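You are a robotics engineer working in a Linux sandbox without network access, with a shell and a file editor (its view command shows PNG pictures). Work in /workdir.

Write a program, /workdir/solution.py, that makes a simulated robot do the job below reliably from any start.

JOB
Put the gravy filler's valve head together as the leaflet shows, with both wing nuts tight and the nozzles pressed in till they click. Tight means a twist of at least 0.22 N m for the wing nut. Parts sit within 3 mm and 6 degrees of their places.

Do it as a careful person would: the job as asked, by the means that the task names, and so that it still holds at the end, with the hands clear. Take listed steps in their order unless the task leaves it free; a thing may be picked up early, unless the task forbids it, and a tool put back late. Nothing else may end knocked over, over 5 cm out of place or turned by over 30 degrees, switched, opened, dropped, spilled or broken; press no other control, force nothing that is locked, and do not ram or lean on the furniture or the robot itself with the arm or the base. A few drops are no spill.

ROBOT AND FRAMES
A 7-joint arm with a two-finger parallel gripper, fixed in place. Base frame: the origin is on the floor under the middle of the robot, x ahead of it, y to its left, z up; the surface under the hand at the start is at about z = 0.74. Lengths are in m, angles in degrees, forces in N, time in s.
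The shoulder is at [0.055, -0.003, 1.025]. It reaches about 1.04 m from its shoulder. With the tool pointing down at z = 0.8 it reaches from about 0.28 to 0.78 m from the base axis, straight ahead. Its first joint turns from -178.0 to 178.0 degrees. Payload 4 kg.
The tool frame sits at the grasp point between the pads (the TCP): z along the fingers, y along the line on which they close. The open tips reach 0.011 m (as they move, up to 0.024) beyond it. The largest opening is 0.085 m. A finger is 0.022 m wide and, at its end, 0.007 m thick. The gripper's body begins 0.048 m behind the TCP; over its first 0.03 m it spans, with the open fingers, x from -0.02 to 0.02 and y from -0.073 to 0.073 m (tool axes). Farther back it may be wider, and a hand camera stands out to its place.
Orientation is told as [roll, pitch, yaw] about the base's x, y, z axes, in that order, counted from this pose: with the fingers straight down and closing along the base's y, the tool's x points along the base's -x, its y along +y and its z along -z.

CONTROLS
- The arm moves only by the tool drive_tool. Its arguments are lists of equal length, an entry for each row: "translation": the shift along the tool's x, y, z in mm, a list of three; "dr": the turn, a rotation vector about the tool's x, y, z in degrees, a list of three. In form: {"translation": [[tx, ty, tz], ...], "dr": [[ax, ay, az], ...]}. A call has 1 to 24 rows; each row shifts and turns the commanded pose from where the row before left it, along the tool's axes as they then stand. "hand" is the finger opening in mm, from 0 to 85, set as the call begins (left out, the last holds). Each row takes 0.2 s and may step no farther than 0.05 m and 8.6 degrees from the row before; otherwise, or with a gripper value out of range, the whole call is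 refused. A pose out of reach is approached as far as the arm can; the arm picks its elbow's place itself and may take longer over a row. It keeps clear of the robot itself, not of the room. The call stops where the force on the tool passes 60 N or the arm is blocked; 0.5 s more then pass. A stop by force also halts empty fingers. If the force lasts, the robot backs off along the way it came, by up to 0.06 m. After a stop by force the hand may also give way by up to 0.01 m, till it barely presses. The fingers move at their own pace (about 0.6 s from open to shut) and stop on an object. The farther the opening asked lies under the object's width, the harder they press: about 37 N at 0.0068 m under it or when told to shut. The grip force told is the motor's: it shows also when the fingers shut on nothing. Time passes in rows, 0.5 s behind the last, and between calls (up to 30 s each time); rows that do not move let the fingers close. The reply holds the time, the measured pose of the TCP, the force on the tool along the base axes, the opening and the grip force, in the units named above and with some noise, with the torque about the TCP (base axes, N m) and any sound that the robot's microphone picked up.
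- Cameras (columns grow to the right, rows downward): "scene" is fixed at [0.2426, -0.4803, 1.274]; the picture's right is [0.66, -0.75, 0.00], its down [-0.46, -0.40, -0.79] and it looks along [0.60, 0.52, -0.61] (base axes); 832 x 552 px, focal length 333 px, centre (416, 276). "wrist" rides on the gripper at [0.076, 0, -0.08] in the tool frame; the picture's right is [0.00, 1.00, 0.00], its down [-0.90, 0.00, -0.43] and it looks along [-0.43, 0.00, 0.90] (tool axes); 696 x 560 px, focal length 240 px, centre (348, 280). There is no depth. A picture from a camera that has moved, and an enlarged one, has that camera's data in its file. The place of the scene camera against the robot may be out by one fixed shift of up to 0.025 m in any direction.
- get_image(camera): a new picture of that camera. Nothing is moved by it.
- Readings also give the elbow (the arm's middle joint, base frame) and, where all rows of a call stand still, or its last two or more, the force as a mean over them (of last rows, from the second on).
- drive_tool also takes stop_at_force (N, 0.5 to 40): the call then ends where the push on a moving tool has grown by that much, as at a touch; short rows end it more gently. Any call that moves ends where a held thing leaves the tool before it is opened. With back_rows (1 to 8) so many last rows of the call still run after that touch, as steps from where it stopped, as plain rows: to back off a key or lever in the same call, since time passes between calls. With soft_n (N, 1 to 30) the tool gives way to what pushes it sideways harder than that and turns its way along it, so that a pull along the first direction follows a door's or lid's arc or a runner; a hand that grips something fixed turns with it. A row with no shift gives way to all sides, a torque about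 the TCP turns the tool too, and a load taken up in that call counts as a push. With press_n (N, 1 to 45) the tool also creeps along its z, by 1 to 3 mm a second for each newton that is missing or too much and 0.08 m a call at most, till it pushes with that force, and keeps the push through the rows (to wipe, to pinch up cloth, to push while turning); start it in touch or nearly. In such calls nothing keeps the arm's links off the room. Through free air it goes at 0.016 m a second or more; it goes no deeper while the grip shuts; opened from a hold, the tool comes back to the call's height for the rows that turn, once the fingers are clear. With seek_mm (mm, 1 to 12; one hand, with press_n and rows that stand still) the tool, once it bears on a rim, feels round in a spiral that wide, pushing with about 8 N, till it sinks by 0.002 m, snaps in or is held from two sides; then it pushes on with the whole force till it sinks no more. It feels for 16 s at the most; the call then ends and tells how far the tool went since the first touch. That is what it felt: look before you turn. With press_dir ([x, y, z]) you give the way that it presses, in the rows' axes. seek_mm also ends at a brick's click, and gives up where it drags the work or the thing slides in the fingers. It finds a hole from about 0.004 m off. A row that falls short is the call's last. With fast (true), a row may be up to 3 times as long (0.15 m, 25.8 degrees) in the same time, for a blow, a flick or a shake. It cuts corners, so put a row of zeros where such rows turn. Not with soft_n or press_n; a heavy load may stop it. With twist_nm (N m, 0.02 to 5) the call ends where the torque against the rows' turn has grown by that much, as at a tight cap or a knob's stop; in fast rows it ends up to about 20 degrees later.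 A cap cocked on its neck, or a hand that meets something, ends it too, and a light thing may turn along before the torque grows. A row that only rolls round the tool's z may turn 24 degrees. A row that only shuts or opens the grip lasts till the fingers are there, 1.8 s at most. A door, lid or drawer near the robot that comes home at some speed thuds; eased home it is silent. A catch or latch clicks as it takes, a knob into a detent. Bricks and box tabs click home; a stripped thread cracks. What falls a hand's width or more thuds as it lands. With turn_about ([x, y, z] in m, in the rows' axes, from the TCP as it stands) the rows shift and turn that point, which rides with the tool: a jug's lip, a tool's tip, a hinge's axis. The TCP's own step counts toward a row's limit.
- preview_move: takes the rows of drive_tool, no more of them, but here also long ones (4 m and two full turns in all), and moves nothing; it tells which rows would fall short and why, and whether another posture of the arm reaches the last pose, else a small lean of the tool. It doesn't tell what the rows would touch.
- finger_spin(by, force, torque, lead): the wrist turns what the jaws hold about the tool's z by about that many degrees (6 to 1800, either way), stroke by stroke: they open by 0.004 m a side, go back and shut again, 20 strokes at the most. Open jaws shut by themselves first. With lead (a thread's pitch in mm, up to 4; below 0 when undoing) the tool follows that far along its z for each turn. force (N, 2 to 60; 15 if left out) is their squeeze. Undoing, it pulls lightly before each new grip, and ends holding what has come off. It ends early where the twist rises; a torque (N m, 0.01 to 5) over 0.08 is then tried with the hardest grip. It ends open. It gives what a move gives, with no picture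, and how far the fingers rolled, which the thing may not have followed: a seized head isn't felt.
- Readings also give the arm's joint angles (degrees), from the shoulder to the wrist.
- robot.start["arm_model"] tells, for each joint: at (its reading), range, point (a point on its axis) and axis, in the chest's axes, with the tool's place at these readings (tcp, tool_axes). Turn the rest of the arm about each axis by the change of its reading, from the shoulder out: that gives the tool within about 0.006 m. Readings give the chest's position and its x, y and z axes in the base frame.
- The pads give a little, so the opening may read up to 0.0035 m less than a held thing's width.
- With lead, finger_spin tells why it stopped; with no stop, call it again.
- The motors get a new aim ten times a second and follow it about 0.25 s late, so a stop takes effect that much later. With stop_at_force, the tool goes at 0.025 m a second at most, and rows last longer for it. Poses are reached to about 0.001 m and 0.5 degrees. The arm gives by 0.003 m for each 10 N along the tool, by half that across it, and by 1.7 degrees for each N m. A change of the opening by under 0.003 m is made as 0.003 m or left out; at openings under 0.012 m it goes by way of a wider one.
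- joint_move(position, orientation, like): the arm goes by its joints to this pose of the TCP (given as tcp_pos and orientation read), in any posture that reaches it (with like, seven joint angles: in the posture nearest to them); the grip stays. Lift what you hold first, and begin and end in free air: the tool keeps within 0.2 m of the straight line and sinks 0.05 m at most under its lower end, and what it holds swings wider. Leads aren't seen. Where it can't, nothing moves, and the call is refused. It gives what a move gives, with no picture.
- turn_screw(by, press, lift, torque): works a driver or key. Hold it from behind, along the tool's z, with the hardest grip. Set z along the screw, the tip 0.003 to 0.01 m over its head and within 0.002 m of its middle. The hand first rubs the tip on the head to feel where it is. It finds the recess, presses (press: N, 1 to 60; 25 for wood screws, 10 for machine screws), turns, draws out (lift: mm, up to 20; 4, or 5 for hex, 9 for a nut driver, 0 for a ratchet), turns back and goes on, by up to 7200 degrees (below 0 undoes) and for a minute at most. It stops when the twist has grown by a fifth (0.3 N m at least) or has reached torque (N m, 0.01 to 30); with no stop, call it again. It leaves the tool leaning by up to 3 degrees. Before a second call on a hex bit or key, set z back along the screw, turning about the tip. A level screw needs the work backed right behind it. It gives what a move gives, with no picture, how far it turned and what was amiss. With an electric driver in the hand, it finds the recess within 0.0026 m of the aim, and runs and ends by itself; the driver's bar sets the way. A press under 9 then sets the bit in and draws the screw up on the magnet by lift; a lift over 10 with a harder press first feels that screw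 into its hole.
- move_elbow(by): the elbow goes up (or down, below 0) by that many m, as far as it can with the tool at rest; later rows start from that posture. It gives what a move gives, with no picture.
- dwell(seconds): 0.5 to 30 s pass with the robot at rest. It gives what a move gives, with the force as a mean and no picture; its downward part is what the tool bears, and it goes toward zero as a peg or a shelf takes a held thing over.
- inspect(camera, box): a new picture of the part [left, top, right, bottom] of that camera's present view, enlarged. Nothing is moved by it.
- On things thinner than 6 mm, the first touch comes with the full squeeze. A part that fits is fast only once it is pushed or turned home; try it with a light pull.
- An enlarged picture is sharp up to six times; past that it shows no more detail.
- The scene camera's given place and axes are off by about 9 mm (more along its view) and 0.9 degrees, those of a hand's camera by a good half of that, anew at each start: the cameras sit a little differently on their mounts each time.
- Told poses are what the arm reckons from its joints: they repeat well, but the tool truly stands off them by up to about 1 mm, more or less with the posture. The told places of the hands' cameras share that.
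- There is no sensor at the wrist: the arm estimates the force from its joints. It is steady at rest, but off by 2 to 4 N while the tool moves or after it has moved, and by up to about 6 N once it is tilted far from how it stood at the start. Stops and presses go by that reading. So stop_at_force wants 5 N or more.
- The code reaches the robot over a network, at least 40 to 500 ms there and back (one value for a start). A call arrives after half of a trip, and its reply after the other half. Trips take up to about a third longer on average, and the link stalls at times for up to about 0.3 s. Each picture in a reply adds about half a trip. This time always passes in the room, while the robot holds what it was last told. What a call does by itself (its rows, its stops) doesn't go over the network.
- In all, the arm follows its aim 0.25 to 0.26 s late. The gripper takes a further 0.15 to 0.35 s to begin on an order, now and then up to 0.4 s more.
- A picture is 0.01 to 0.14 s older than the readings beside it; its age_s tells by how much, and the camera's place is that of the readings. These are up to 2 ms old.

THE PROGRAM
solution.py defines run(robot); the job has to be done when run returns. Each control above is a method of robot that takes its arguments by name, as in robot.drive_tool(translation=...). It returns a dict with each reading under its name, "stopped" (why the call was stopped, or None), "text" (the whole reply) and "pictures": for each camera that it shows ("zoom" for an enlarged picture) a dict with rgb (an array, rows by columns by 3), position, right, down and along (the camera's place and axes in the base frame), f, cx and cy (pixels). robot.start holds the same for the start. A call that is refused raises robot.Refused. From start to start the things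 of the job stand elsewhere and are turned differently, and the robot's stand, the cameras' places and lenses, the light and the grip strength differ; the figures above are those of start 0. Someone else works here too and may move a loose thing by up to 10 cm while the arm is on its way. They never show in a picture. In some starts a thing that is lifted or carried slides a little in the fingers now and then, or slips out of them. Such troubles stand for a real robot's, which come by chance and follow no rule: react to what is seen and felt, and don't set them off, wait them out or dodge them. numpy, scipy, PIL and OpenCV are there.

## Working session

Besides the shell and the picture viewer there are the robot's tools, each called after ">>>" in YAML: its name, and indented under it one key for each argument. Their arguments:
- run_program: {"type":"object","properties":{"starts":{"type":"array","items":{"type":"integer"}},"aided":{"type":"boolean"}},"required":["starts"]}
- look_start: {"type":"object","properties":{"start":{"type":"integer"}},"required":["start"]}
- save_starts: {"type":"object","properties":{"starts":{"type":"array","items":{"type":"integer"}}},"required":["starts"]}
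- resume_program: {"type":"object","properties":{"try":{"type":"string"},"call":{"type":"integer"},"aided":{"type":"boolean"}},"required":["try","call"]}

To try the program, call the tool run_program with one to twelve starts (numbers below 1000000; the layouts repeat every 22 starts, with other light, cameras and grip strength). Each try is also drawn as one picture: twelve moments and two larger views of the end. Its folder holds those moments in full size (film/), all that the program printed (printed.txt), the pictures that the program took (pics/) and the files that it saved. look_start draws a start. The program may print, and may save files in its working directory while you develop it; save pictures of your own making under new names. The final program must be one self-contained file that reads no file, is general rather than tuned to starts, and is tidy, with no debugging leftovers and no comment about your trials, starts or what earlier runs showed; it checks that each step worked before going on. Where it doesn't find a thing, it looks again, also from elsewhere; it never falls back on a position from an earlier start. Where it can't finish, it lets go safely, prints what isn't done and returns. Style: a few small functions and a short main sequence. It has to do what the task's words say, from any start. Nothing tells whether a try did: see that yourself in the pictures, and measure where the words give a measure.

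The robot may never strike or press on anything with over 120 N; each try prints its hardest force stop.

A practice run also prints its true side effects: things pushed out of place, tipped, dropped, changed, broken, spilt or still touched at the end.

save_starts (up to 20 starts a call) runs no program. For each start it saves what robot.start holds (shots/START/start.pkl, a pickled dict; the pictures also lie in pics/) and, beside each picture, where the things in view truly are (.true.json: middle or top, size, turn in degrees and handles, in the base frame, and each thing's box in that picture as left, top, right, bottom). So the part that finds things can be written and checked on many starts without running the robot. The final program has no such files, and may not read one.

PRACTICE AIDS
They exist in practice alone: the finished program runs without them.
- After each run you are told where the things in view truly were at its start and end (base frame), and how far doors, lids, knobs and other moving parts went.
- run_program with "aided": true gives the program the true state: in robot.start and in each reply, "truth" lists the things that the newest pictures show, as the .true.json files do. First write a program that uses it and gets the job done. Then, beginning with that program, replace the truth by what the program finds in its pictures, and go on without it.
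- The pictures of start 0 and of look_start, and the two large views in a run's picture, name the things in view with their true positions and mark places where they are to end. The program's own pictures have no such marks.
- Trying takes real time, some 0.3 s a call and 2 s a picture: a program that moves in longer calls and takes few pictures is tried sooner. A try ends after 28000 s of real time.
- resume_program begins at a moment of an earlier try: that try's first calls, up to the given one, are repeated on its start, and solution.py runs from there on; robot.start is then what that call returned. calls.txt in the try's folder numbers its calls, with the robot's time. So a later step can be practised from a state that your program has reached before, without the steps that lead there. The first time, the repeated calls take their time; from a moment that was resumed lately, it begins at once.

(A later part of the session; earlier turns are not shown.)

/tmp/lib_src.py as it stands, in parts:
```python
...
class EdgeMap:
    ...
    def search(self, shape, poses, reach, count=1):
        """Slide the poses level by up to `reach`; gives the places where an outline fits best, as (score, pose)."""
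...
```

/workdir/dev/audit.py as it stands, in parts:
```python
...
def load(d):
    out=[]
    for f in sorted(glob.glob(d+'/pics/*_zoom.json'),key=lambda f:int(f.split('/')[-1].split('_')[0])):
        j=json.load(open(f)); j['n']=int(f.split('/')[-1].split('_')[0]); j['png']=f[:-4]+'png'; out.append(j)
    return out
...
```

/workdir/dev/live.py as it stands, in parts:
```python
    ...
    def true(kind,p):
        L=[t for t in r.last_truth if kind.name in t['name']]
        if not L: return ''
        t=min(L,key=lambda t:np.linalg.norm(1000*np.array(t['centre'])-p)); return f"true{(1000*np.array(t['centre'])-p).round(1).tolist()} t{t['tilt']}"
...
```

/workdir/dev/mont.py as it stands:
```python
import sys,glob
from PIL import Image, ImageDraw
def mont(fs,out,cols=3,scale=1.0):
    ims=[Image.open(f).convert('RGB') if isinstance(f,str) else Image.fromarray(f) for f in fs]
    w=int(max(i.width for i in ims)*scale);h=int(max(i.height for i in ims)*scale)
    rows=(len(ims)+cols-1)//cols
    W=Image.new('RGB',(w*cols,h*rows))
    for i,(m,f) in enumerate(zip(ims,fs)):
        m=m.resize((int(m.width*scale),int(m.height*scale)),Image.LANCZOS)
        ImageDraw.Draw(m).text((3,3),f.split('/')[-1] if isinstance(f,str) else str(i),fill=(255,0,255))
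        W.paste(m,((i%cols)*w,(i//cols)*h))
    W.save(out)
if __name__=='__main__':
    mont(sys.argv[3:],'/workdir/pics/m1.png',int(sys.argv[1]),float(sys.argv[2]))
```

>>> run_program:
  starts: [200,201,202,203,204,205,206,207,208,209,210,211]
  aided: true

```text
start 200: the program ran to its end; ended at 2713 s after 1321 calls; force stops 0; side effects: none; picture: runs/034_start200/film.png
truly, at the start (base frame, m): valve seat middle [0.536, 0.435, 0.769], turned 148.0 degrees; valve seat middle [0.459, 0.313, 0.751], turned -18.0 degrees; valve seat middle [0.458, 0.196, 0.751], turned -76.0 degrees; poppet middle [0.737, 0.25, 0.759], turned -1.0 degrees; poppet middle [0.669, 0.561, 0.759], turned -48.0 degrees; poppet middle [0.736, 0.201, 0.759], turned -169.0 degrees; spring middle [0.746, 0.161, 0.753], turned 34.0 degrees; spring middle [0.486, 0.253, 0.753], turned -44.0 degrees; spring middle [0.473, 0.146, 0.753], turned -151.0 degrees; sight tube middle [0.626, -0.039, 0.76], turned -178.0 degrees; sight tube middle [0.572, -0.161, 0.783], turned 61.0 degrees; sight tube middle [0.49, -0.218, 0.765], turned 55.0 degrees; head cover middle [0.675, 0.1, 0.758], turned -90.0 degrees; wing nut middle [0.617, 0.17, 0.749], turned -148.0 degrees; wing nut middle [0.804, -0.269, 0.749], turned -85.0 degrees; nozzle middle [0.683, -0.054, 0.753], turned 139.0 degrees
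truly, at the end (base frame, m): valve seat middle [0.55, 0.156, 0.781], turned -57.0 degrees; valve seat middle [0.55, 0.044, 0.781], turned 114.0 degrees; valve seat middle [0.55, 0.1, 0.781], turned 30.0 degrees; poppet middle [0.551, 0.044, 0.797], turned -2.0 degrees; spring middle [0.55, 0.044, 0.815], turned -104.0 degrees; sight tube middle [0.551, 0.044, 0.804], turned -48.0 degrees; sight tube middle [0.551, 0.155, 0.804], turned -120.0 degrees; sight tube middle [0.551, 0.099, 0.804], turned -110.0 degrees; head cover middle [0.55, 0.101, 0.835], turned -90.0 degrees; wing nut middle [0.55, 0.206, 0.853], turned -135.0 degrees; wing nut middle [0.55, -0.006, 0.853], turned -158.0 degrees; nozzle middle [0.55, 0.101, 0.853], turned 3.0 degrees; nozzle middle [0.55, 0.157, 0.853], turned -124.0 degrees; nozzle middle [0.55, 0.045, 0.853], turned -74.0 degrees; cover rest middle [0.675, 0.1, 0.746], turned -90.0 degrees; drying board middle [0.63, -0.2, 0.749], turned -90.0 degrees
Mishap at 274 s: stopped in row 8: the held thing left the tool.
Mishap at 274 s: the valve seat didn't get into its place.
Mishap at 777 s: the sight tube didn't get into its place.
The wing nuts stand twists of 1.56 and 0.96 N m.
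Clicks heard from the nozzles: 3.
The valve head is together: the wing nuts are tight and the nozzles are home.

start 201: the program ran to its end; ended at 2208 s after 1056 calls; force stops 0; side effects: none; picture: runs/034_start201/film.png
truly, at the start (base frame, m): valve seat middle [0.677, 0.338, 0.769], turned -76.0 degrees; valve seat middle [0.614, 0.442, 0.751], turned -169.0 degrees; valve seat middle [0.579, 0.276, 0.769], turned -173.0 degrees; poppet middle [0.567, 0.142, 0.763], turned 4.0 degrees; poppet middle [0.411, 0.222, 0.759], turned 68.0 degrees; poppet middle [0.813, 0.382, 0.759], turned 177.0 degrees; spring middle [0.754, 0.167, 0.753], turned 51.0 degrees; spring middle [0.77, 0.241, 0.753], turned 134.0 degrees; spring middle [0.497, 0.436, 0.753], turned 55.0 degrees; sight tube middle [0.629, -0.329, 0.783], turned 33.0 degrees; sight tube middle [0.801, -0.301, 0.76], turned -82.0 degrees; sight tube middle [0.49, -0.181, 0.765], turned 146.0 degrees; head cover middle [0.717, -0.01, 0.758], turned -106.0 degrees; wing nut middle [0.632, -0.273, 0.767], turned 9.0 degrees; wing nut middle [0.477, -0.077, 0.749], turned 136.0 degrees; nozzle middle [0.416, -0.209, 0.752], turned -56.0 degrees
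truly, at the end (base frame, m): valve seat middle [0.55, -0.056, 0.781], turned 123.0 degrees; valve seat middle [0.55, -0.001, 0.781], turned 27.0 degrees; valve seat middle [0.55, 0.055, 0.781], turned -81.0 degrees; poppet middle [0.55, -0.056, 0.797], turned 4.0 degrees; spring middle [0.55, -0.057, 0.815], turned 171.0 degrees; sight tube middle [0.55, -0.001, 0.804], turned -102.0 degrees; sight tube middle [0.551, -0.056, 0.804], turned 33.0 degrees; sight tube middle [0.551, 0.055, 0.804], turned -34.0 degrees; head cover middle [0.551, -0.001, 0.835], turned -90.0 degrees; wing nut middle [0.55, 0.106, 0.853], turned -122.0 degrees; wing nut middle [0.55, -0.106, 0.853], turned -160.0 degrees; nozzle middle [0.551, 0.056, 0.853], turned -92.0 degrees; nozzle middle [0.551, -0.057, 0.853], turned -75.0 degrees; nozzle middle [0.551, -0.001, 0.853], turned -101.0 degrees; drying board middle [0.63, -0.3, 0.749], turned -90.0 degrees; cover rest middle [0.712, 0.029, 0.746], turned -82.0 degrees
The wing nuts stand twists of 1.06 and 1.03 N m.
Clicks heard from the nozzles: 3.
The valve head is together: the wing nuts are tight and the nozzles are home.

start 202: the program ran to its end; ended at 2107 s after 1069 calls; force stops 0; side effects: none; picture: runs/034_start202/film.png
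truly, at the start (base frame, m): valve seat middle [0.696, 0.442, 0.769], turned -118.0 degrees; valve seat middle [0.635, 0.146, 0.755], turned -86.0 degrees; valve seat middle [0.486, 0.025, 0.751], turned 151.0 degrees; poppet middle [0.445, 0.273, 0.759], turned -79.0 degrees; poppet middle [0.676, 0.204, 0.759], turned -108.0 degrees; poppet middle [0.835, 0.348, 0.759], turned -51.0 degrees; spring middle [0.592, 0.497, 0.753], turned -122.0 degrees; spring middle [0.469, 0.244, 0.749], turned -86.0 degrees; spring middle [0.747, 0.063, 0.753], turned -128.0 degrees; sight tube middle [0.568, -0.391, 0.765], turned 19.0 degrees; sight tube middle [0.772, -0.258, 0.765], turned 75.0 degrees; sight tube middle [0.65, -0.42, 0.76], turned 7.0 degrees; head cover middle [0.676, 0.029, 0.758], turned -89.0 degrees; wing nut middle [0.565, -0.112, 0.749], turned 12.0 degrees; wing nut middle [0.755, -0.369, 0.749], turned -150.0 degrees; nozzle middle [0.426, -0.038, 0.752], turned -2.0 degrees
truly, at the end (base frame, m): valve seat middle [0.55, -0.007, 0.781], turned 147.0 degrees; sight tube middle [0.55, 0.107, 0.804], turned -101.0 degrees; sight tube middle [0.55, 0.05, 0.804], turned 179.0 degrees; sight tube middle [0.55, -0.006, 0.804], turned -146.0 degrees; head cover middle [0.551, 0.05, 0.835], turned -90.0 degrees; wing nut middle [0.55, 0.156, 0.853], turned 125.0 degrees; wing nut middle [0.55, -0.056, 0.853], turned 34.0 degrees; nozzle middle [0.551, -0.006, 0.853], turned -41.0 degrees; nozzle middle [0.551, 0.05, 0.853], turned -89.0 degrees; nozzle middle [0.551, 0.106, 0.853], turned -91.0 degrees; cover rest middle [0.676, 0.029, 0.746], turned -89.0 degrees; drying board middle [0.63, -0.25, 0.749], turned -90.0 degrees; leaflet middle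 [0.894, 0.04, 0.873], turned -94.0 degrees
The wing nuts stand twists of 1.27 and 1.09 N m.
Clicks heard from the nozzles: 3.
The valve head is together: the wing nuts are tight and the nozzles are home.

start 203: the program ran to its end; ended at 2387 s after 1177 calls; force stops 0; side effects: none; picture: runs/034_start203/film.png
truly, at the start (base frame, m): valve seat middle [0.662, 0.088, 0.769], turned -149.0 degrees; valve seat middle [0.741, 0.238, 0.751], turned 163.0 degrees; valve seat middle [0.489, -0.127, 0.751], turned -159.0 degrees; poppet middle [0.588, 0.294, 0.759], turned -3.0 degrees; poppet middle [0.71, -0.063, 0.759], turned 10.0 degrees; poppet middle [0.419, -0.153, 0.759], turned 170.0 degrees; spring middle [0.724, 0.011, 0.771], turned -91.0 degrees; spring middle [0.489, 0.075, 0.753], turned -55.0 degrees; spring middle [0.612, 0.08, 0.771], turned 4.0 degrees; sight tube middle [0.593, -0.667, 0.765], turned -154.0 degrees; sight tube middle [0.766, -0.618, 0.765], turned 83.0 degrees; sight tube middle [0.642, -0.367, 0.765], turned -74.0 degrees; head cover middle [0.719, -0.23, 0.758], turned -90.0 degrees; wing nut middle [0.488, -0.34, 0.749], turned 63.0 degrees; wing nut middle [0.563, -0.532, 0.767], turned -63.0 degrees; nozzle middle [0.803, -0.44, 0.752], turned 98.0 degrees
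truly, at the end (base frame, m): valve seat middle [0.55, -0.201, 0.781], turned 79.0 degrees; valve seat middle [0.55, -0.145, 0.781], turned 169.0 degrees; valve seat middle [0.55, -0.256, 0.781], turned -71.0 degrees; poppet middle [0.55, -0.257, 0.797], turned 101.0 degrees; spring middle [0.55, -0.255, 0.815], turned 120.0 degrees; sight tube middle [0.551, -0.201, 0.804], turned -169.0 degrees; sight tube middle [0.551, -0.257, 0.804], turned 23.0 degrees; sight tube middle [0.551, -0.145, 0.804], turned 96.0 degrees; head cover middle [0.55, -0.201, 0.835], turned -90.0 degrees; wing nut middle [0.55, -0.094, 0.853], turned 58.0 degrees; wing nut middle [0.55, -0.306, 0.853], turned 15.0 degrees; nozzle middle [0.55, -0.145, 0.853], turned 89.0 degrees; nozzle middle [0.55, -0.201, 0.853], turned 101.0 degrees; nozzle middle [0.55, -0.257, 0.853], turned 101.0 degrees; cover rest middle [0.719, -0.23, 0.746], turned -90.0 degrees; drying board middle [0.63, -0.5, 0.749], turned -90.0 degrees
Mishap at 415 s: stopped in row 13: the held thing left the tool.
Mishap at 415 s: the poppet didn't get into its place.
The wing nuts stand twists of 1.12 and 0.56 N m.
Mishap at 1966 s: stopped in row 12: the held thing left the tool.
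Clicks heard from the nozzles: 3.
The valve head is together: the wing nuts are tight and the nozzles are home.

start 204: the program ran to its end; ended at 2063 s after 1127 calls; force stops 0; side effects: none; picture: runs/034_start204/film.png
truly, at the start (base frame, m): valve seat middle [0.688, 0.332, 0.769], turned 33.0 degrees; valve seat middle [0.604, 0.173, 0.755], turned 149.0 degrees; valve seat middle [0.495, 0.285, 0.751], turned -165.0 degrees; poppet middle [0.42, 0.357, 0.759], turned -108.0 degrees; poppet middle [0.636, 0.437, 0.759], turned -65.0 degrees; poppet middle [0.397, 0.153, 0.759], turned -158.0 degrees; spring middle [0.711, 0.254, 0.771], turned 17.0 degrees; spring middle [0.671, 0.198, 0.771], turned 135.0 degrees; spring middle [0.72, 0.466, 0.753], turned 35.0 degrees; sight tube middle [0.644, -0.45, 0.765], turned 102.0 degrees; sight tube middle [0.751, -0.153, 0.765], turned 170.0 degrees; sight tube middle [0.653, -0.236, 0.782], turned 50.0 degrees; head cover middle [0.714, 0.045, 0.758], turned -78.0 degrees; wing nut middle [0.633, -0.157, 0.749], turned -176.0 degrees; wing nut middle [0.487, -0.233, 0.749], turned -180.0 degrees; nozzle middle [0.441, -0.374, 0.752], turned -109.0 degrees
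truly, at the end (base frame, m): sight tube middle [0.55, -0.057, 0.804], turned 44.0 degrees; sight tube middle [0.551, 0.056, 0.804], turned 35.0 degrees; sight tube middle [0.551, 0.0, 0.804], turned -115.0 degrees; head cover middle [0.551, 0.0, 0.835], turned -90.0 degrees; wing nut middle [0.55, 0.106, 0.853], turned -116.0 degrees; wing nut middle [0.55, -0.106, 0.853], turned 20.0 degrees; nozzle middle [0.551, 0.0, 0.853], turned -89.0 degrees; nozzle middle [0.551, -0.056, 0.853], turned -164.0 degrees; nozzle middle [0.551, 0.056, 0.853], turned -89.0 degrees; drying board middle [0.63, -0.3, 0.749], turned -90.0 degrees; cover rest middle [0.714, 0.045, 0.746], turned -78.0 degrees; leaflet middle [0.919, 0.079, 0.873], turned -92.0 degrees
Mishap at 905 s: stopped in row 15: the held thing left the tool.
Mishap at 905 s: the sight tube didn't get into its place.
The wing nuts stand twists of 0.98 and 0.75 N m.
Clicks heard from the nozzles: 3.
The valve head is together: the wing nuts are tight and the nozzles are home.

start 205: the program ran to its end; ended at 1964 s after 1059 calls; force stops 0; side effects: none; picture: runs/034_start205/film.png
truly, at the start (base frame, m): valve seat middle [0.578, 0.455, 0.751], turned -178.0 degrees; valve seat middle [0.566, 0.201, 0.755], turned 64.0 degrees; valve seat middle [0.447, 0.436, 0.751], turned 23.0 degrees; poppet middle [0.596, 0.173, 0.752], turned -113.0 degrees; poppet middle [0.413, 0.149, 0.759], turned 112.0 degrees; poppet middle [0.456, 0.18, 0.752], turned -69.0 degrees; spring middle [0.641, 0.312, 0.771], turned 34.0 degrees; spring middle [0.804, 0.257, 0.753], turned 78.0 degrees; spring middle [0.643, 0.424, 0.771], turned 63.0 degrees; sight tube middle [0.54, -0.157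, 0.76], turned 131.0 degrees; sight tube middle [0.617, -0.259, 0.783], turned -3.0 degrees; sight tube middle [0.476, -0.404, 0.765], turned 26.0 degrees; head cover middle [0.665, -0.017, 0.758], turned -104.0 degrees; wing nut middle [0.505, -0.284, 0.753], turned 135.0 degrees; wing nut middle [0.738, -0.176, 0.752], turned 136.0 degrees; nozzle middle [0.792, -0.301, 0.752], turned -170.0 degrees
truly, at the end (base frame, m): valve seat middle [0.55, 0.056, 0.781], turned 2.0 degrees; valve seat middle [0.55, -0.056, 0.781], turned 13.0 degrees; valve seat middle [0.55, 0.0, 0.781], turned 124.0 degrees; poppet middle [0.55, -0.056, 0.797], turned 156.0 degrees; sight tube middle [0.551, 0.057, 0.804], turned 55.0 degrees; sight tube middle [0.549, -0.056, 0.804], turned -168.0 degrees; sight tube middle [0.551, 0.0, 0.804], turned 131.0 degrees; head cover middle [0.55, 0.0, 0.835], turned -90.0 degrees; wing nut middle [0.55, -0.106, 0.853], turned -160.0 degrees; wing nut middle [0.55, 0.106, 0.853], turned 25.0 degrees; nozzle middle [0.55, 0.0, 0.853], turned -89.0 degrees; nozzle middle [0.55, 0.056, 0.853], turned -124.0 degrees; nozzle middle [0.55, -0.056, 0.853], turned -91.0 degrees; cover rest middle [0.683, 0.024, 0.746], turned -95.0 degrees; drying board middle [0.63, -0.3, 0.749], turned -90.0 degrees; leaflet middle [0.931, -0.023, 0.873], turned -85.0 degrees
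The wing nuts stand twists of 1.61 and 0.84 N m.
Clicks heard from the nozzles: 3.
The valve head is together: the wing nuts are tight and the nozzles are home.

start 206: the program ran to its end; ended at 2479 s after 1203 calls; force stops 0; side effects: none; picture: runs/034_start206/film.png
truly, at the start (base frame, m): valve seat middle [0.551, 0.042, 0.755], turned 6.0 degrees; valve seat middle [0.492, 0.17, 0.755], turned -89.0 degrees; valve seat middle [0.614, -0.05, 0.751], turned -10.0 degrees; poppet middle [0.454, 0.335, 0.759], turned -88.0 degrees; poppet middle [0.617, 0.396, 0.759], turned 59.0 degrees; poppet middle [0.746, -0.223, 0.759], turned -168.0 degrees; spring middle [0.735, 0.092, 0.771], turned 123.0 degrees; spring middle [0.458, 0.284, 0.753], turned 155.0 degrees; spring middle [0.481, 0.109, 0.753], turned -51.0 degrees; sight tube middle [0.475, -0.342, 0.765], turned 145.0 degrees; sight tube middle [0.588, -0.342, 0.783], turned -21.0 degrees; sight tube middle [0.677, -0.362, 0.783], turned -134.0 degrees; head cover middle [0.675, -0.092, 0.758], turned -90.0 degrees; wing nut middle [0.516, -0.561, 0.749], turned -130.0 degrees; wing nut middle [0.649, -0.527, 0.752], turned 158.0 degrees; nozzle middle [0.827, -0.456, 0.752], turned -105.0 degrees
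truly, at the end (base frame, m): poppet middle [0.55, -0.155, 0.797], turned 57.0 degrees; spring middle [0.55, -0.156, 0.815], turned -118.0 degrees; sight tube middle [0.55, -0.155, 0.804], turned -10.0 degrees; sight tube middle [0.55, -0.045, 0.804], turned 173.0 degrees; sight tube middle [0.551, -0.099, 0.804], turned 91.0 degrees; head cover middle [0.551, -0.1, 0.835], turned -90.0 degrees; wing nut middle [0.55, 0.006, 0.853], turned -62.0 degrees; wing nut middle [0.55, -0.206, 0.853], turned 51.0 degrees; nozzle middle [0.551, -0.156, 0.853], turned -144.0 degrees; nozzle middle [0.551, -0.1, 0.853], turned -56.0 degrees; nozzle middle [0.551, -0.044, 0.853], turned -91.0 degrees; cover rest middle [0.675, -0.092, 0.746], turned -90.0 degrees; drying board middle [0.64, -0.402, 0.749], turned -90.0 degrees; leaflet middle [0.883, -0.183, 0.873], turned -90.0 degrees
Mishap at 524 s: stopped in row 10: the held thing left the tool.
The wing nuts stand twists of 1.09 and 1.04 N m.
Mishap at 2199 s: the nozzle didn't get into its place.
Mishap at 2217 s: stopped in row 17: the held thing left the tool.
Clicks heard from the nozzles: 3.
The valve head is together: the wing nuts are tight and the nozzles are home.

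start 207: the program ran to its end; ended at 2296 s after 1163 calls; force stops 0; side effects: none; picture: runs/034_start207/film.png
truly, at the start (base frame, m): valve seat middle [0.721, 0.104, 0.751], turned -140.0 degrees; valve seat middle [0.479, 0.222, 0.755], turned 89.0 degrees; valve seat middle [0.493, 0.338, 0.755], turned 83.0 degrees; poppet middle [0.689, 0.095, 0.759], turned -51.0 degrees; poppet middle [0.895, 0.222, 0.759], turned 130.0 degrees; poppet middle [0.618, 0.425, 0.752], turned 144.0 degrees; spring middle [0.697, 0.396, 0.753], turned -165.0 degrees; spring middle [0.669, 0.348, 0.771], turned -99.0 degrees; spring middle [0.526, 0.132, 0.753], turned 34.0 degrees; sight tube middle [0.672, -0.084, 0.76], turned 113.0 degrees; sight tube middle [0.737, -0.49, 0.765], turned -32.0 degrees; sight tube middle [0.469, -0.444, 0.76], turned -75.0 degrees; head cover middle [0.737, -0.067, 0.758], turned -84.0 degrees; wing nut middle [0.527, -0.331, 0.767], turned 170.0 degrees; wing nut middle [0.662, -0.194, 0.749], turned -156.0 degrees; nozzle middle [0.41, -0.106, 0.752], turned 22.0 degrees
truly, at the end (base frame, m): valve seat middle [0.6, -0.051, 0.781], turned -35.0 degrees; valve seat middle [0.6, -0.106, 0.781], turned -62.0 degrees; valve seat middle [0.6, 0.005, 0.781], turned 123.0 degrees; sight tube middle [0.599, -0.052, 0.804], turned -148.0 degrees; sight tube middle [0.601, 0.006, 0.804], turned 102.0 degrees; sight tube middle [0.599, -0.106, 0.804], turned 80.0 degrees; head cover middle [0.6, -0.049, 0.835], turned -90.0 degrees; wing nut middle [0.6, 0.056, 0.853], turned 118.0 degrees; wing nut middle [0.6, -0.156, 0.853], turned 33.0 degrees; nozzle middle [0.6, -0.105, 0.853], turned -169.0 degrees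; nozzle middle [0.6, -0.05, 0.853], turned -124.0 degrees; nozzle middle [0.6, 0.007, 0.853], turned -123.0 degrees; cover rest middle [0.737, -0.067, 0.746], turned -84.0 degrees; drying board middle [0.632, -0.368, 0.749], turned -79.0 degrees; leaflet middle [0.927, -0.065, 0.873], turned -87.0 degrees
The wing nuts stand twists of 1.13 and 0.97 N m.
Clicks heard from the nozzles: 3.
The valve head is together: the wing nuts are tight and the nozzles are home.

start 208: the program ran to its end; ended at 2229 s after 1085 calls; force stops 0; side effects: none; picture: runs/034_start208/film.png
truly, at the start (base frame, m): valve seat middle [0.49, 0.16, 0.751], turned 35.0 degrees; valve seat middle [0.482, 0.081, 0.751], turned 100.0 degrees; valve seat middle [0.539, 0.463, 0.751], turned -79.0 degrees; poppet middle [0.788, 0.427, 0.759], turned -125.0 degrees; poppet middle [0.376, 0.28, 0.759], turned -97.0 degrees; poppet middle [0.469, -0.033, 0.752], turned 85.0 degrees; spring middle [0.646, 0.314, 0.771], turned -108.0 degrees; spring middle [0.617, 0.065, 0.753], turned -33.0 degrees; spring middle [0.762, 0.38, 0.753], turned 121.0 degrees; sight tube middle [0.675, -0.448, 0.765], turned -53.0 degrees; sight tube middle [0.652, -0.123, 0.76], turned 46.0 degrees; sight tube middle [0.473, -0.265, 0.76], turned -91.0 degrees; head cover middle [0.71, -0.009, 0.758], turned -85.0 degrees; wing nut middle [0.588, -0.253, 0.767], turned 90.0 degrees; wing nut middle [0.504, -0.322, 0.753], turned 41.0 degrees; nozzle middle [0.824, -0.24, 0.752], turned -46.0 degrees
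truly, at the end (base frame, m): valve seat middle [0.55, 0.055, 0.781], turned -145.0 degrees; valve seat middle [0.55, -0.001, 0.781], turned -170.0 degrees; valve seat middle [0.55, -0.056, 0.781], turned -12.0 degrees; sight tube middle [0.549, 0.055, 0.804], turned 17.0 degrees; sight tube middle [0.551, -0.056, 0.804], turned -71.0 degrees; sight tube middle [0.551, -0.001, 0.804], turned 161.0 degrees; head cover middle [0.551, -0.001, 0.835], turned -90.0 degrees; wing nut middle [0.55, -0.106, 0.853], turned -93.0 degrees; wing nut middle [0.55, 0.106, 0.853], turned -125.0 degrees; nozzle middle [0.551, 0.055, 0.853], turned -146.0 degrees; nozzle middle [0.551, -0.001, 0.853], turned 166.0 degrees; nozzle middle [0.551, -0.057, 0.853], turned -91.0 degrees; drying board middle [0.63, 0.3, 0.749], turned -90.0 degrees; cover rest middle [0.704, -0.033, 0.746], turned -89.0 degrees; leaflet middle [0.91, 0.061, 0.873], turned -96.0 degrees
The wing nuts stand twists of 1.11 and 1.23 N m.
Clicks heard from the nozzles: 3.
The valve head is together: the wing nuts are tight and the nozzles are home.

start 209: the program ran to its end; ended at 1899 s after 1037 calls; force stops 0; side effects: none; picture: runs/034_start209/film.png
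truly, at the start (base frame, m): valve seat middle [0.499, 0.374, 0.757], turned 116.0 degrees; valve seat middle [0.792, 0.298, 0.751], turned 76.0 degrees; valve seat middle [0.685, 0.486, 0.751], turned 108.0 degrees; poppet middle [0.473, 0.12, 0.759], turned -20.0 degrees; poppet middle [0.761, 0.138, 0.759], turned -163.0 degrees; poppet middle [0.618, -0.015, 0.759], turned -159.0 degrees; spring middle [0.717, 0.344, 0.771], turned -77.0 degrees; spring middle [0.486, 0.487, 0.753], turned 101.0 degrees; spring middle [0.67, 0.324, 0.771], turned 1.0 degrees; sight tube middle [0.472, -0.067, 0.765], turned -118.0 degrees; sight tube middle [0.623, -0.414, 0.76], turned 176.0 degrees; sight tube middle [0.476, -0.298, 0.765], turned 16.0 degrees; head cover middle [0.675, 0.05, 0.758], turned -90.0 degrees; wing nut middle [0.528, -0.166, 0.767], turned -121.0 degrees; wing nut middle [0.703, -0.12, 0.749], turned 157.0 degrees; nozzle middle [0.369, -0.12, 0.752], turned 130.0 degrees
truly, at the end (base frame, m): valve seat middle [0.55, -0.007, 0.781], turned 34.0 degrees; valve seat middle [0.551, 0.106, 0.781], turned 135.0 degrees; valve seat middle [0.55, 0.05, 0.781], turned 137.0 degrees; sight tube middle [0.551, 0.05, 0.804], turned -148.0 degrees; sight tube middle [0.55, -0.008, 0.804], turned -34.0 degrees; sight tube middle [0.551, 0.105, 0.804], turned -135.0 degrees; head cover middle [0.55, 0.049, 0.835], turned -90.0 degrees; wing nut middle [0.55, -0.056, 0.853], turned -92.0 degrees; wing nut middle [0.55, 0.156, 0.853], turned 115.0 degrees; nozzle middle [0.55, 0.049, 0.853], turned -55.0 degrees; nozzle middle [0.55, 0.105, 0.853], turned 34.0 degrees; nozzle middle [0.55, -0.007, 0.853], turned -92.0 degrees; cover rest middle [0.675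, 0.05, 0.746], turned -90.0 degrees; drying board middle [0.63, -0.25, 0.749], turned -90.0 degrees; leaflet middle [0.909, -0.006, 0.873], turned -96.0 degrees
The wing nuts stand twists of 1.37 and 0.85 N m.
Mishap at 1557 s: stopped in row 6: the held thing left the tool.
Clicks heard from the nozzles: 3.
The valve head is together: the wing nuts are tight and the nozzles are home.

start 210: the program ran to its end; ended at 2347 s after 1068 calls; force stops 0; side effects: none; picture: runs/034_start210/film.png
truly, at the start (base frame, m): valve seat middle [0.347, -0.615, 0.751], turned -37.0 degrees; valve seat middle [0.383, -0.548, 0.755], turned 87.0 degrees; valve seat middle [0.585, -0.473, 0.751], turned 165.0 degrees; poppet middle [0.31, -0.739, 0.759], turned 12.0 degrees; poppet middle [0.24, -0.504, 0.759], turned 121.0 degrees; poppet middle [0.331, -0.79, 0.759], turned 62.0 degrees; spring middle [0.346, -0.658, 0.753], turned -83.0 degrees; spring middle [0.25, -0.626, 0.753], turned 150.0 degrees; spring middle [0.407, -0.593, 0.753], turned 54.0 degrees; sight tube middle [-0.267, -0.549, 0.76], turned 86.0 degrees; sight tube middle [0.124, -0.457, 0.765], turned 153.0 degrees; sight tube middle [-0.071, -0.686, 0.783], turned -88.0 degrees; head cover middle [0.2, -0.675, 0.758], turned -180.0 degrees; wing nut middle [-0.047, -0.769, 0.749], turned -113.0 degrees; wing nut middle [-0.112, -0.762, 0.752], turned 46.0 degrees; nozzle middle [0.194, -0.392, 0.752], turned 65.0 degrees
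truly, at the end (base frame, m): valve seat middle [0.257, -0.55, 0.781], turned -178.0 degrees; sight tube middle [0.144, -0.55, 0.804], turned -170.0 degrees; sight tube middle [0.2, -0.55, 0.804], turned -28.0 degrees; sight tube middle [0.257, -0.55, 0.804], turned -43.0 degrees; head cover middle [0.201, -0.55, 0.835], turned 180.0 degrees; wing nut middle [0.306, -0.55, 0.853], turned -3.0 degrees; wing nut middle [0.094, -0.55, 0.853], turned -28.0 degrees; nozzle middle [0.257, -0.55, 0.853], turned 180.0 degrees; nozzle middle [0.201, -0.55, 0.853], turned 146.0 degrees; nozzle middle [0.145, -0.55, 0.853], turned -179.0 degrees; cover rest middle [0.2, -0.675, 0.746], turned -180.0 degrees; drying board middle [-0.1, -0.63, 0.749], turned -180.0 degrees; leaflet middle [0.188, -0.926, 0.873], turned 179.0 degrees
The wing nuts stand twists of 1.20 and 0.84 N m.
Clicks heard from the nozzles: 3.
The valve head is together: the wing nuts are tight and the nozzles are home.

start 211: the program ran to its end; ended at 2007 s after 1020 calls; force stops 0; side effects: none; picture: runs/034_start211/film.png
truly, at the start (base frame, m): valve seat middle [0.575, 0.216, 0.751], turned -51.0 degrees; valve seat middle [0.603, 0.409, 0.769], turned -81.0 degrees; valve seat middle [0.746, 0.221, 0.751], turned -151.0 degrees; poppet middle [0.453, 0.352, 0.759], turned 103.0 degrees; poppet middle [0.804, 0.402, 0.752], turned -140.0 degrees; poppet middle [0.383, 0.147, 0.759], turned 139.0 degrees; spring middle [0.596, 0.328, 0.771], turned -114.0 degrees; spring middle [0.492, 0.443, 0.753], turned -64.0 degrees; spring middle [0.78, 0.467, 0.753], turned -18.0 degrees; sight tube middle [0.533, -0.4, 0.765], turned 179.0 degrees; sight tube middle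 [0.66, -0.229, 0.783], turned 134.0 degrees; sight tube middle [0.61, -0.392, 0.765], turned 76.0 degrees; head cover middle [0.696, 0.031, 0.758], turned 126.0 degrees; wing nut middle [0.48, -0.25, 0.749], turned -57.0 degrees; wing nut middle [0.772, -0.37, 0.749], turned 96.0 degrees; nozzle middle [0.388, -0.243, 0.752], turned -83.0 degrees
truly, at the end (base frame, m): poppet middle [0.551, 0.05, 0.797], turned 13.0 degrees; spring middle [0.551, 0.051, 0.815], turned 26.0 degrees; sight tube middle [0.55, 0.106, 0.804], turned -104.0 degrees; head cover middle [0.551, 0.05, 0.835], turned 90.0 degrees; wing nut middle [0.55, 0.156, 0.853], turned -100.0 degrees; wing nut middle [0.55, -0.056, 0.853], turned -84.0 degrees; nozzle middle [0.551, 0.05, 0.853], turned -89.0 degrees; nozzle middle [0.551, -0.007, 0.853], turned 91.0 degrees; nozzle middle [0.55, 0.106, 0.853], turned -90.0 degrees; cover rest middle [0.703, 0.05, 0.746], turned -79.0 degrees; drying board middle [0.645, -0.241, 0.749], turned -94.0 degrees; leaflet middle [0.909, -0.042, 0.873], turned -92.0 degrees
The wing nuts stand twists of 1.29 and 1.19 N m.
Clicks heard from the nozzles: 3.
The valve head is together: the wing nuts are tight and the nozzles are home.
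```

```bash
cd /workdir; for d in runs/034_start*; do echo $d $(grep ' screw 240' $d/log.txt | awk '{print $4}'); grep PROBE $d/log.txt | cut -c1-130; done
```

```text
runs/034_start200 0.01 -0.05 0.03 0.05 -0.01 -0.08 0.87 0.98 1.56 0.96
c1306 PROBE [0.18, 0.02, 0.22, 0.25, 0.37, 0.51, 1.0, 1.6]
c1320 PROBE [-0.14, -0.21, -0.03, 0.11, 0.25, 0.43, 0.97, 1.17]
runs/034_start201 0.06 0.02 0.06 0.0 -0.02 0.01 0.99 0.48 1.06 1.03
c1040 PROBE [-0.01, -0.04, 0.15, 0.3, 0.48, 0.54, 0.99, 1.59]
c1055 PROBE [-0.01, -0.21, 0.01, 0.23, 0.33, 0.49, 1.05, 1.12, 1.21]
runs/034_start202 0.02 -0.01 0.04 -0.03 0.01 0.09 0.93 0.96 1.27 1.09
c1048 PROBE [-0.16, -0.03, 0.09, 0.16, 0.42, 0.46, 0.96, 1.36]
c1068 PROBE [0.14, -0.01, 0.1, 0.12, 0.16, 0.36, 0.89, 0.9, 1.02, 1.2, 1.14, 1.23, 1.28, 1.15]
runs/034_start203 0.1 0.03 0.08 0.03 -0.18 0.07 0.93 0.46 1.12 0.56
c1156 PROBE [0.02, -0.29, -0.1, 0.27, 0.23, 0.38, 0.72, 1.09, 1.2, 1.35]
c1176 PROBE [-0.16, -0.09, 0.04, -0.07, 0.04, 0.15, 0.33, 0.55, 0.52, 0.43, 0.39, 0.53, 0.65, 0.73]
runs/034_start204 0.04 0.01 -0.06 -0.03 0.06 0.02 0.73 0.52 0.98 0.75
c1106 PROBE [-0.04, -0.06, 0.12, 0.31, 0.43, 0.67, 1.0, 1.46]
c1126 PROBE [0.01, -0.07, 0.07, 0.2, 0.42, 0.52, 0.74, 0.68, 0.95, 1.04, 1.1, 1.01, 1.03, 1.08]
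runs/034_start205 -0.11 0.15 0.06 0.04 0.05 -0.04 0.9 0.91 1.61 0.84
c1038 PROBE [-0.09, -0.05, -0.01, 0.14, 0.24, 0.39, 0.79, 1.46]
c1058 PROBE [0.19, -0.15, 0.11, 0.12, 0.44, 0.45, 0.96, 0.95, 1.12, 1.28, 1.04, 1.05, 1.19, 1.24]
runs/034_start206 0.03 0.01 0.07 -0.01 0.06 0.09 0.84 0.61 1.09 1.04
c1185 PROBE [-0.07, -0.21, 0.03, 0.29, 0.58, 0.62, 1.07, 1.37]
c1202 PROBE [0.0, -0.16, -0.13, 0.07, 0.34, 0.38, 1.03, 0.94, 1.13, 1.04, 1.36]
runs/034_start207 0.05 -0.02 -0.01 0.12 -0.03 0.02 0.8 0.57 1.13 0.97
c1143 PROBE [0.07, 0.24, 0.35, 0.38, 0.38, 0.55, 0.72, 1.11, 1.2, 1.58]
c1162 PROBE [-0.07, -0.01, 0.19, 0.29, 0.27, 0.28, 0.85, 0.77, 0.89, 0.89, 0.76, 0.98, 1.19]
runs/034_start208 0.09 0.01 0.01 0.03 0.05 -0.03 0.78 1.06 1.11 1.23
c1068 PROBE [0.03, -0.02, 0.02, 0.16, 0.21, 0.27, 0.77, 1.11, 1.23]
c1084 PROBE [-0.11, -0.05, 0.01, 0.09, 0.09, 0.1, 0.51, 1.02, 1.08, 1.1]
runs/034_start209 -0.01 0.02 0.0 0.04 0.1 -0.04 0.7 0.8 1.37 0.85
c1016 PROBE [-0.02, -0.08, 0.08, 0.15, 0.28, 0.46, 0.77, 1.26]
c1036 PROBE [-0.04, -0.04, 0.0, 0.13, 0.11, 0.05, 0.5, 0.83, 0.7, 0.77, 0.84, 0.91, 0.83, 1.04]
runs/034_start210 0.04 -0.05 0.04 0.06 -0.1 0.03 0.75 0.68 1.2 0.84
c1047 PROBE [-0.34, -0.37, -0.25, -0.1, 0.03, 0.19, 0.59, 1.07]
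c1067 PROBE [0.14, 0.08, 0.06, 0.16, 0.21, 0.33, 0.68, 0.99, 0.98, 0.86, 0.92, 0.98, 0.9, 0.93]
runs/034_start211 0.04 -0.03 0.02 -0.02 -0.08 0.04 0.87 0.59 1.29 1.19
c1005 PROBE [-0.1, -0.18, 0.01, 0.06, 0.19, 0.29, 0.53, 1.25]
c1019 PROBE [-0.11, -0.11, 0.0, 0.14, 0.32, 0.47, 0.63, 1.19]
```

```bash
cd /workdir && cp -r src src_034 && python3 - <<'E'
import glob,re,collections
C=collections.Counter(); W=[]
for f in sorted(glob.glob('runs/03[4]_start*/log.txt')+glob.glob('runs/027_start*/log.txt')):
    for l in open(f):
        m=re.search(r'placed (\d) (\w+) score ([\d.]+) .*true(\[.*?\]) t(\d+)',l)
        if m and float(m[3])>(0.55 if m[1]=='1' else 0.35):
            t=int(m[5]); t=min(t,180-t); e=eval(m[4]); C[m[2],t]+=1
            if t>4 or max(map(abs,e))>2.6: W.append(f[5:17]+l.strip())
print(sorted(C.items())); print('\n'.join(W))
E
ls pics | head -80; ls runs | head -20
```

```text
[(('cov', 0), 32), (('noz', 0), 16), (('noz', 1), 12), (('noz', 2), 5), (('noz', 3), 3), (('noz', 4), 1), (('noz', 5), 3), (('noz', 6), 5), (('noz', 7), 3), (('noz', 72), 2), (('noz', 90), 21), (('pop', 0), 68), (('sig', 0), 66), (('spr', 0), 76), (('val', 0), 75), (('win', 0), 48)]
027_start84/c949  placed 1 noz score 0.74 [-1.1, -0.4, -0.1] true[-92.1, -4.3, -105.7] t90
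027_start84/c1021  placed 1 noz score 0.67 [0.6, -0.4, 0.3] true[-0.0, 55.7, 1.3] t0
027_start86/c917  placed 1 noz score 0.77 [-1.2, -2.5, 0.6] true[-1.3, -2.3, -0.0] t7
027_start86/c963  placed 1 noz score 0.7 [0.1, 0.5, 0.2] true[-1.3, 53.7, -0.0] t7
027_start86/c1009  placed 1 noz score 0.71 [-0.0, 0.2, 0.2] true[-1.2, 109.7, 1.0] t7
027_start87/c912  placed 1 noz score 0.67 [-1.5, 0.4, 0.2] true[208.4, -374.8, -105.4] t90
027_start87/c947  placed 1 noz score 0.72 [-0.8, -1.2, 0.3] true[208.4, -318.8, -105.4] t90
027_start88/c926  placed 1 noz score 0.73 [-0.2, 1.2, 0.2] true[125.5, -231.0, -105.0] t90
027_start88/c1021  placed 1 noz score 0.63 [-0.2, 1.5, 0.3] true[-1.5, 56.0, 1.0] t2
027_start90/c956  placed 1 noz score 0.67 [0.6, -0.2, 0.3] true[133.3, -210.5, -104.2] t90
027_start90/c1008  placed 1 noz score 0.69 [0.2, 0.1, 0.3] true[0.2, 56.5, -0.2] t2
027_start93/c935  placed 1 noz score 0.75 [-1.0, 0.2, -0.1] true[-0.6, 56.4, 1.4] t1
027_start93/c983  placed 1 noz score 0.76 [-1.2, 0.2, -0.1] true[-0.6, 112.4, 1.4] t1
027_start95/c951  placed 1 noz score 0.76 [-1.1, -0.2, 0.2] true[241.5, -356.4, -105.2] t90
027_start95/c978  placed 1 noz score 0.57 [-1.7, -2.2, -0.0] true[-1.5, -1.4, -0.2] t6
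027_start95/c1004  placed 1 noz score 0.69 [-0.6, -0.1, 0.0] true[-1.5, 54.6, -0.2] t6
027_start96/c1058  placed 1 noz score 0.6 [0.3, -1.7, -0.1] true[-111.1, 189.9, -104.6] t108
027_start96/c1116  placed 1 noz score 0.75 [0.4, -0.5, 0.3] true[-111.0, 245.9, -104.6] t108
027_start97/c1035  placed 1 noz score 0.76 [1.0, -1.6, 0.2] true[-190.0, -112.4, -104.3] t90
027_start97/c1108  placed 1 noz score 0.8 [0.0, -1.2, 0.1] true[1.0, 54.6, 1.7] t1
027_start98/c990  placed 1 noz score 0.79 [-0.4, 1.4, 0.1] true[-0.2, 0.3, 0.3] t5
027_start98/c1015  placed 1 noz score 0.71 [0.8, 0.9, 1.4] true[-0.2, 56.3, 0.3] t5
027_start98/c1064  placed 1 noz score 0.76 [-0.0, -0.9, 0.3] true[-0.2, 112.3, 0.3] t5
027_start99/c871  placed 1 noz score 0.76 [0.6, 0.4, 0.2] true[-181.2, -226.2, -105.4] t90
027_start99/c918  placed 1 noz score 0.72 [0.2, -1.4, 0.3] true[-181.2, -170.2, -105.4] t90
034_start200c1224  placed 2 noz score 0.75 [-0.4, 3.0, 0.4] true[132.6, -209.4, -104.7] t90
034_start200c1276  placed 1 noz score 0.71 [-0.2, -0.1, 0.3] true[-0.2, 57.6, 0.3] t0
034_start201c938  placed 1 noz score 0.75 [0.9, 1.3, -0.0] true[1.0, 2.6, -0.7] t6
034_start201c984  placed 1 noz score 0.65 [0.5, -0.3, 0.2] true[1.0, 58.6, -0.7] t6
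034_start201c1010  placed 1 noz score 0.7 [0.1, -0.0, 0.2] true[1.0, 114.6, -0.7] t6
034_start202c947  placed 1 noz score 0.74 [0.7, -0.0, 0.2] true[-123.9, -144.3, -105.8] t90
034_start202c972  placed 1 noz score 0.79 [1.0, 1.0, 0.1] true[-123.9, -88.3, -105.8] t90
034_start203c1019  placed 1 noz score 0.69 [0.1, -0.7, 0.3] true[-0.2, 55.5, 1.1] t0
034_start203c1124  placed 1 noz score 0.57 [-1.4, -0.5, 0.3] true[-0.2, 111.5, 1.1] t0
034_start204c1001  placed 1 noz score 0.74 [0.4, -0.7, 0.1] true[-109.1, -429.5, -106.1] t90
034_start204c1076  placed 1 noz score 0.76 [0.7, 0.3, 0.1] true[1.0, 56.5, 0.9] t1
034_start205c957  placed 1 noz score 0.71 [0.4, 0.9, 0.3] true[241.4, -356.6, -105.1] t90
034_start205c1008  placed 1 noz score 0.75 [0.2, 0.4, 0.3] true[-0.7, 57.4, 1.9] t0
034_start206c984  placed 1 noz score 0.7 [0.5, 0.3, 0.3] true[259.5, -453.6, -104.4] t90
034_start206c1070  placed 1 noz score 0.74 [0.1, 0.1, 0.2] true[-92.5, -390.6, -104.4] t90
034_start206c1120  placed 1 noz score 0.72 [0.4, 0.4, 0.3] true[-92.5, -334.6, -104.4] t90
034_start207c999  placed 1 noz score 0.66 [0.3, 0.4, 0.2] true[-190.2, -111.1, -105.1] t90
034_start207c1051  placed 2 noz score 0.44 [-0.7, -0.1, 1.6] true[-190.1, -55.1, -105.1] t90
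034_start208c1012  placed 1 noz score 0.71 [0.2, -0.9, 0.2] true[0.9, 57.3, 1.4] t0
034_start208c1037  placed 1 noz score 0.79 [0.3, 0.6, 0.3] true[1.0, 113.3, 1.4] t0
034_start209c911  placed 1 noz score 0.67 [0.7, -1.7, 0.3] true[-181.6, -223.5, -105.5] t90
034_start209c986  placed 1 noz score 0.67 [-0.4, -0.0, 0.4] true[-1.2, 58.5, -0.5] t3
034_start210c991  placed 1 noz score 0.72 [1.0, -0.1, 0.2] true[56.8, -0.2, 2.0] t1
034_start210c1017  placed 1 noz score 0.73 [0.7, 0.2, 0.3] true[112.8, -0.2, 2.0] t1
034_start211c914  placed 1 noz score 0.73 [-0.2, -1.6, -0.0] true[-162.3, -348.6, -105.2] t90
034_start211c972  placed 2 noz score 0.52 [1.2, -0.8, 1.4] true[0.7, 56.4, 1.8] t0
m1.png
m2.png
m3.png
003_start0
004_start0
005_start0
006_start0
007_start21
007_start4
007_start7
007_start9
008_start0
008_start21
009_start0
010_start0
011_start0
012_start0
012_start12
015_start0
015_start1
015_start10
015_start2
015_start3
```

```bash
cd /workdir && ls runs/003_start0/pics runs/004_start0/pics start0/pics | head -40; python3 - <<'E'
import glob,json,numpy as np
best=[]
for f in glob.glob('/workdir/runs/*/pics/*.json')+glob.glob('/workdir/shots/*/pics/*scene.json'):
    if 'true' in f: continue
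    j=json.load(open(f))
    if 'position' not in j: continue
    P=np.array([0.9,0.0,0.87])-j['position']; z=P@j['along']
    if z>0.1:
        u=np.array([j['cx']+j['f']*(P@j['right'])/z,j['cy']+j['f']*(P@j['down'])/z])
        if np.abs(u-(348,280)).max()<130: best.append((j['f']/z,f))
for b in sorted(best)[::-1][:8]: print(b)
E
```

```text
runs/003_start0/pics:
000_scene.json
000_scene.png
000_wrist.json
000_wrist.png
001_zoom.json
001_zoom.png
002_zoom.json
002_zoom.png
003_zoom.json
003_zoom.png
004_zoom.json
004_zoom.png
005_zoom.json
005_zoom.png
008_wrist.json
008_wrist.png

runs/004_start0/pics:
000_scene.json
000_scene.png
000_wrist.json
000_wrist.png
003_wrist.json
003_wrist.png
005_wrist.json
005_wrist.png
006_zoom.json
006_zoom.png
007_zoom.json
007_zoom.png
008_zoom.json
008_zoom.png
010_zoom.json
010_zoom.png

start0/pics:
000_scene.json
000_scene.png
000_wrist.json
(np.float64(3200.2727918117725), '/workdir/runs/027_start94/pics/860_zoom.json')
(np.float64(1483.7790081417795), '/workdir/runs/027_start97/pics/720_zoom.json')
(np.float64(1465.7065077045745), '/workdir/runs/034_start203/pics/281_zoom.json')
(np.float64(1251.8568103439743), '/workdir/runs/003_start0/pics/001_zoom.json')
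(np.float64(1108.649831481578), '/workdir/runs/025_start67/pics/474_zoom.json')
(np.float64(1099.1379236778625), '/workdir/runs/020_start1/pics/411_zoom.json')
(np.float64(1098.72896077632), '/workdir/runs/025_start67/pics/471_zoom.json')
(np.float64(772.6594206451572), '/workdir/runs/004_start0/pics/005_wrist.json')
```

```bash
cd /workdir && python3 dev/mont.py 2 1 runs/004_start0/pics/006_zoom.png runs/004_start0/pics/007_zoom.png runs/004_start0/pics/008_zoom.png runs/003_start0/pics/001_zoom.png
```

```text
(no output)
```

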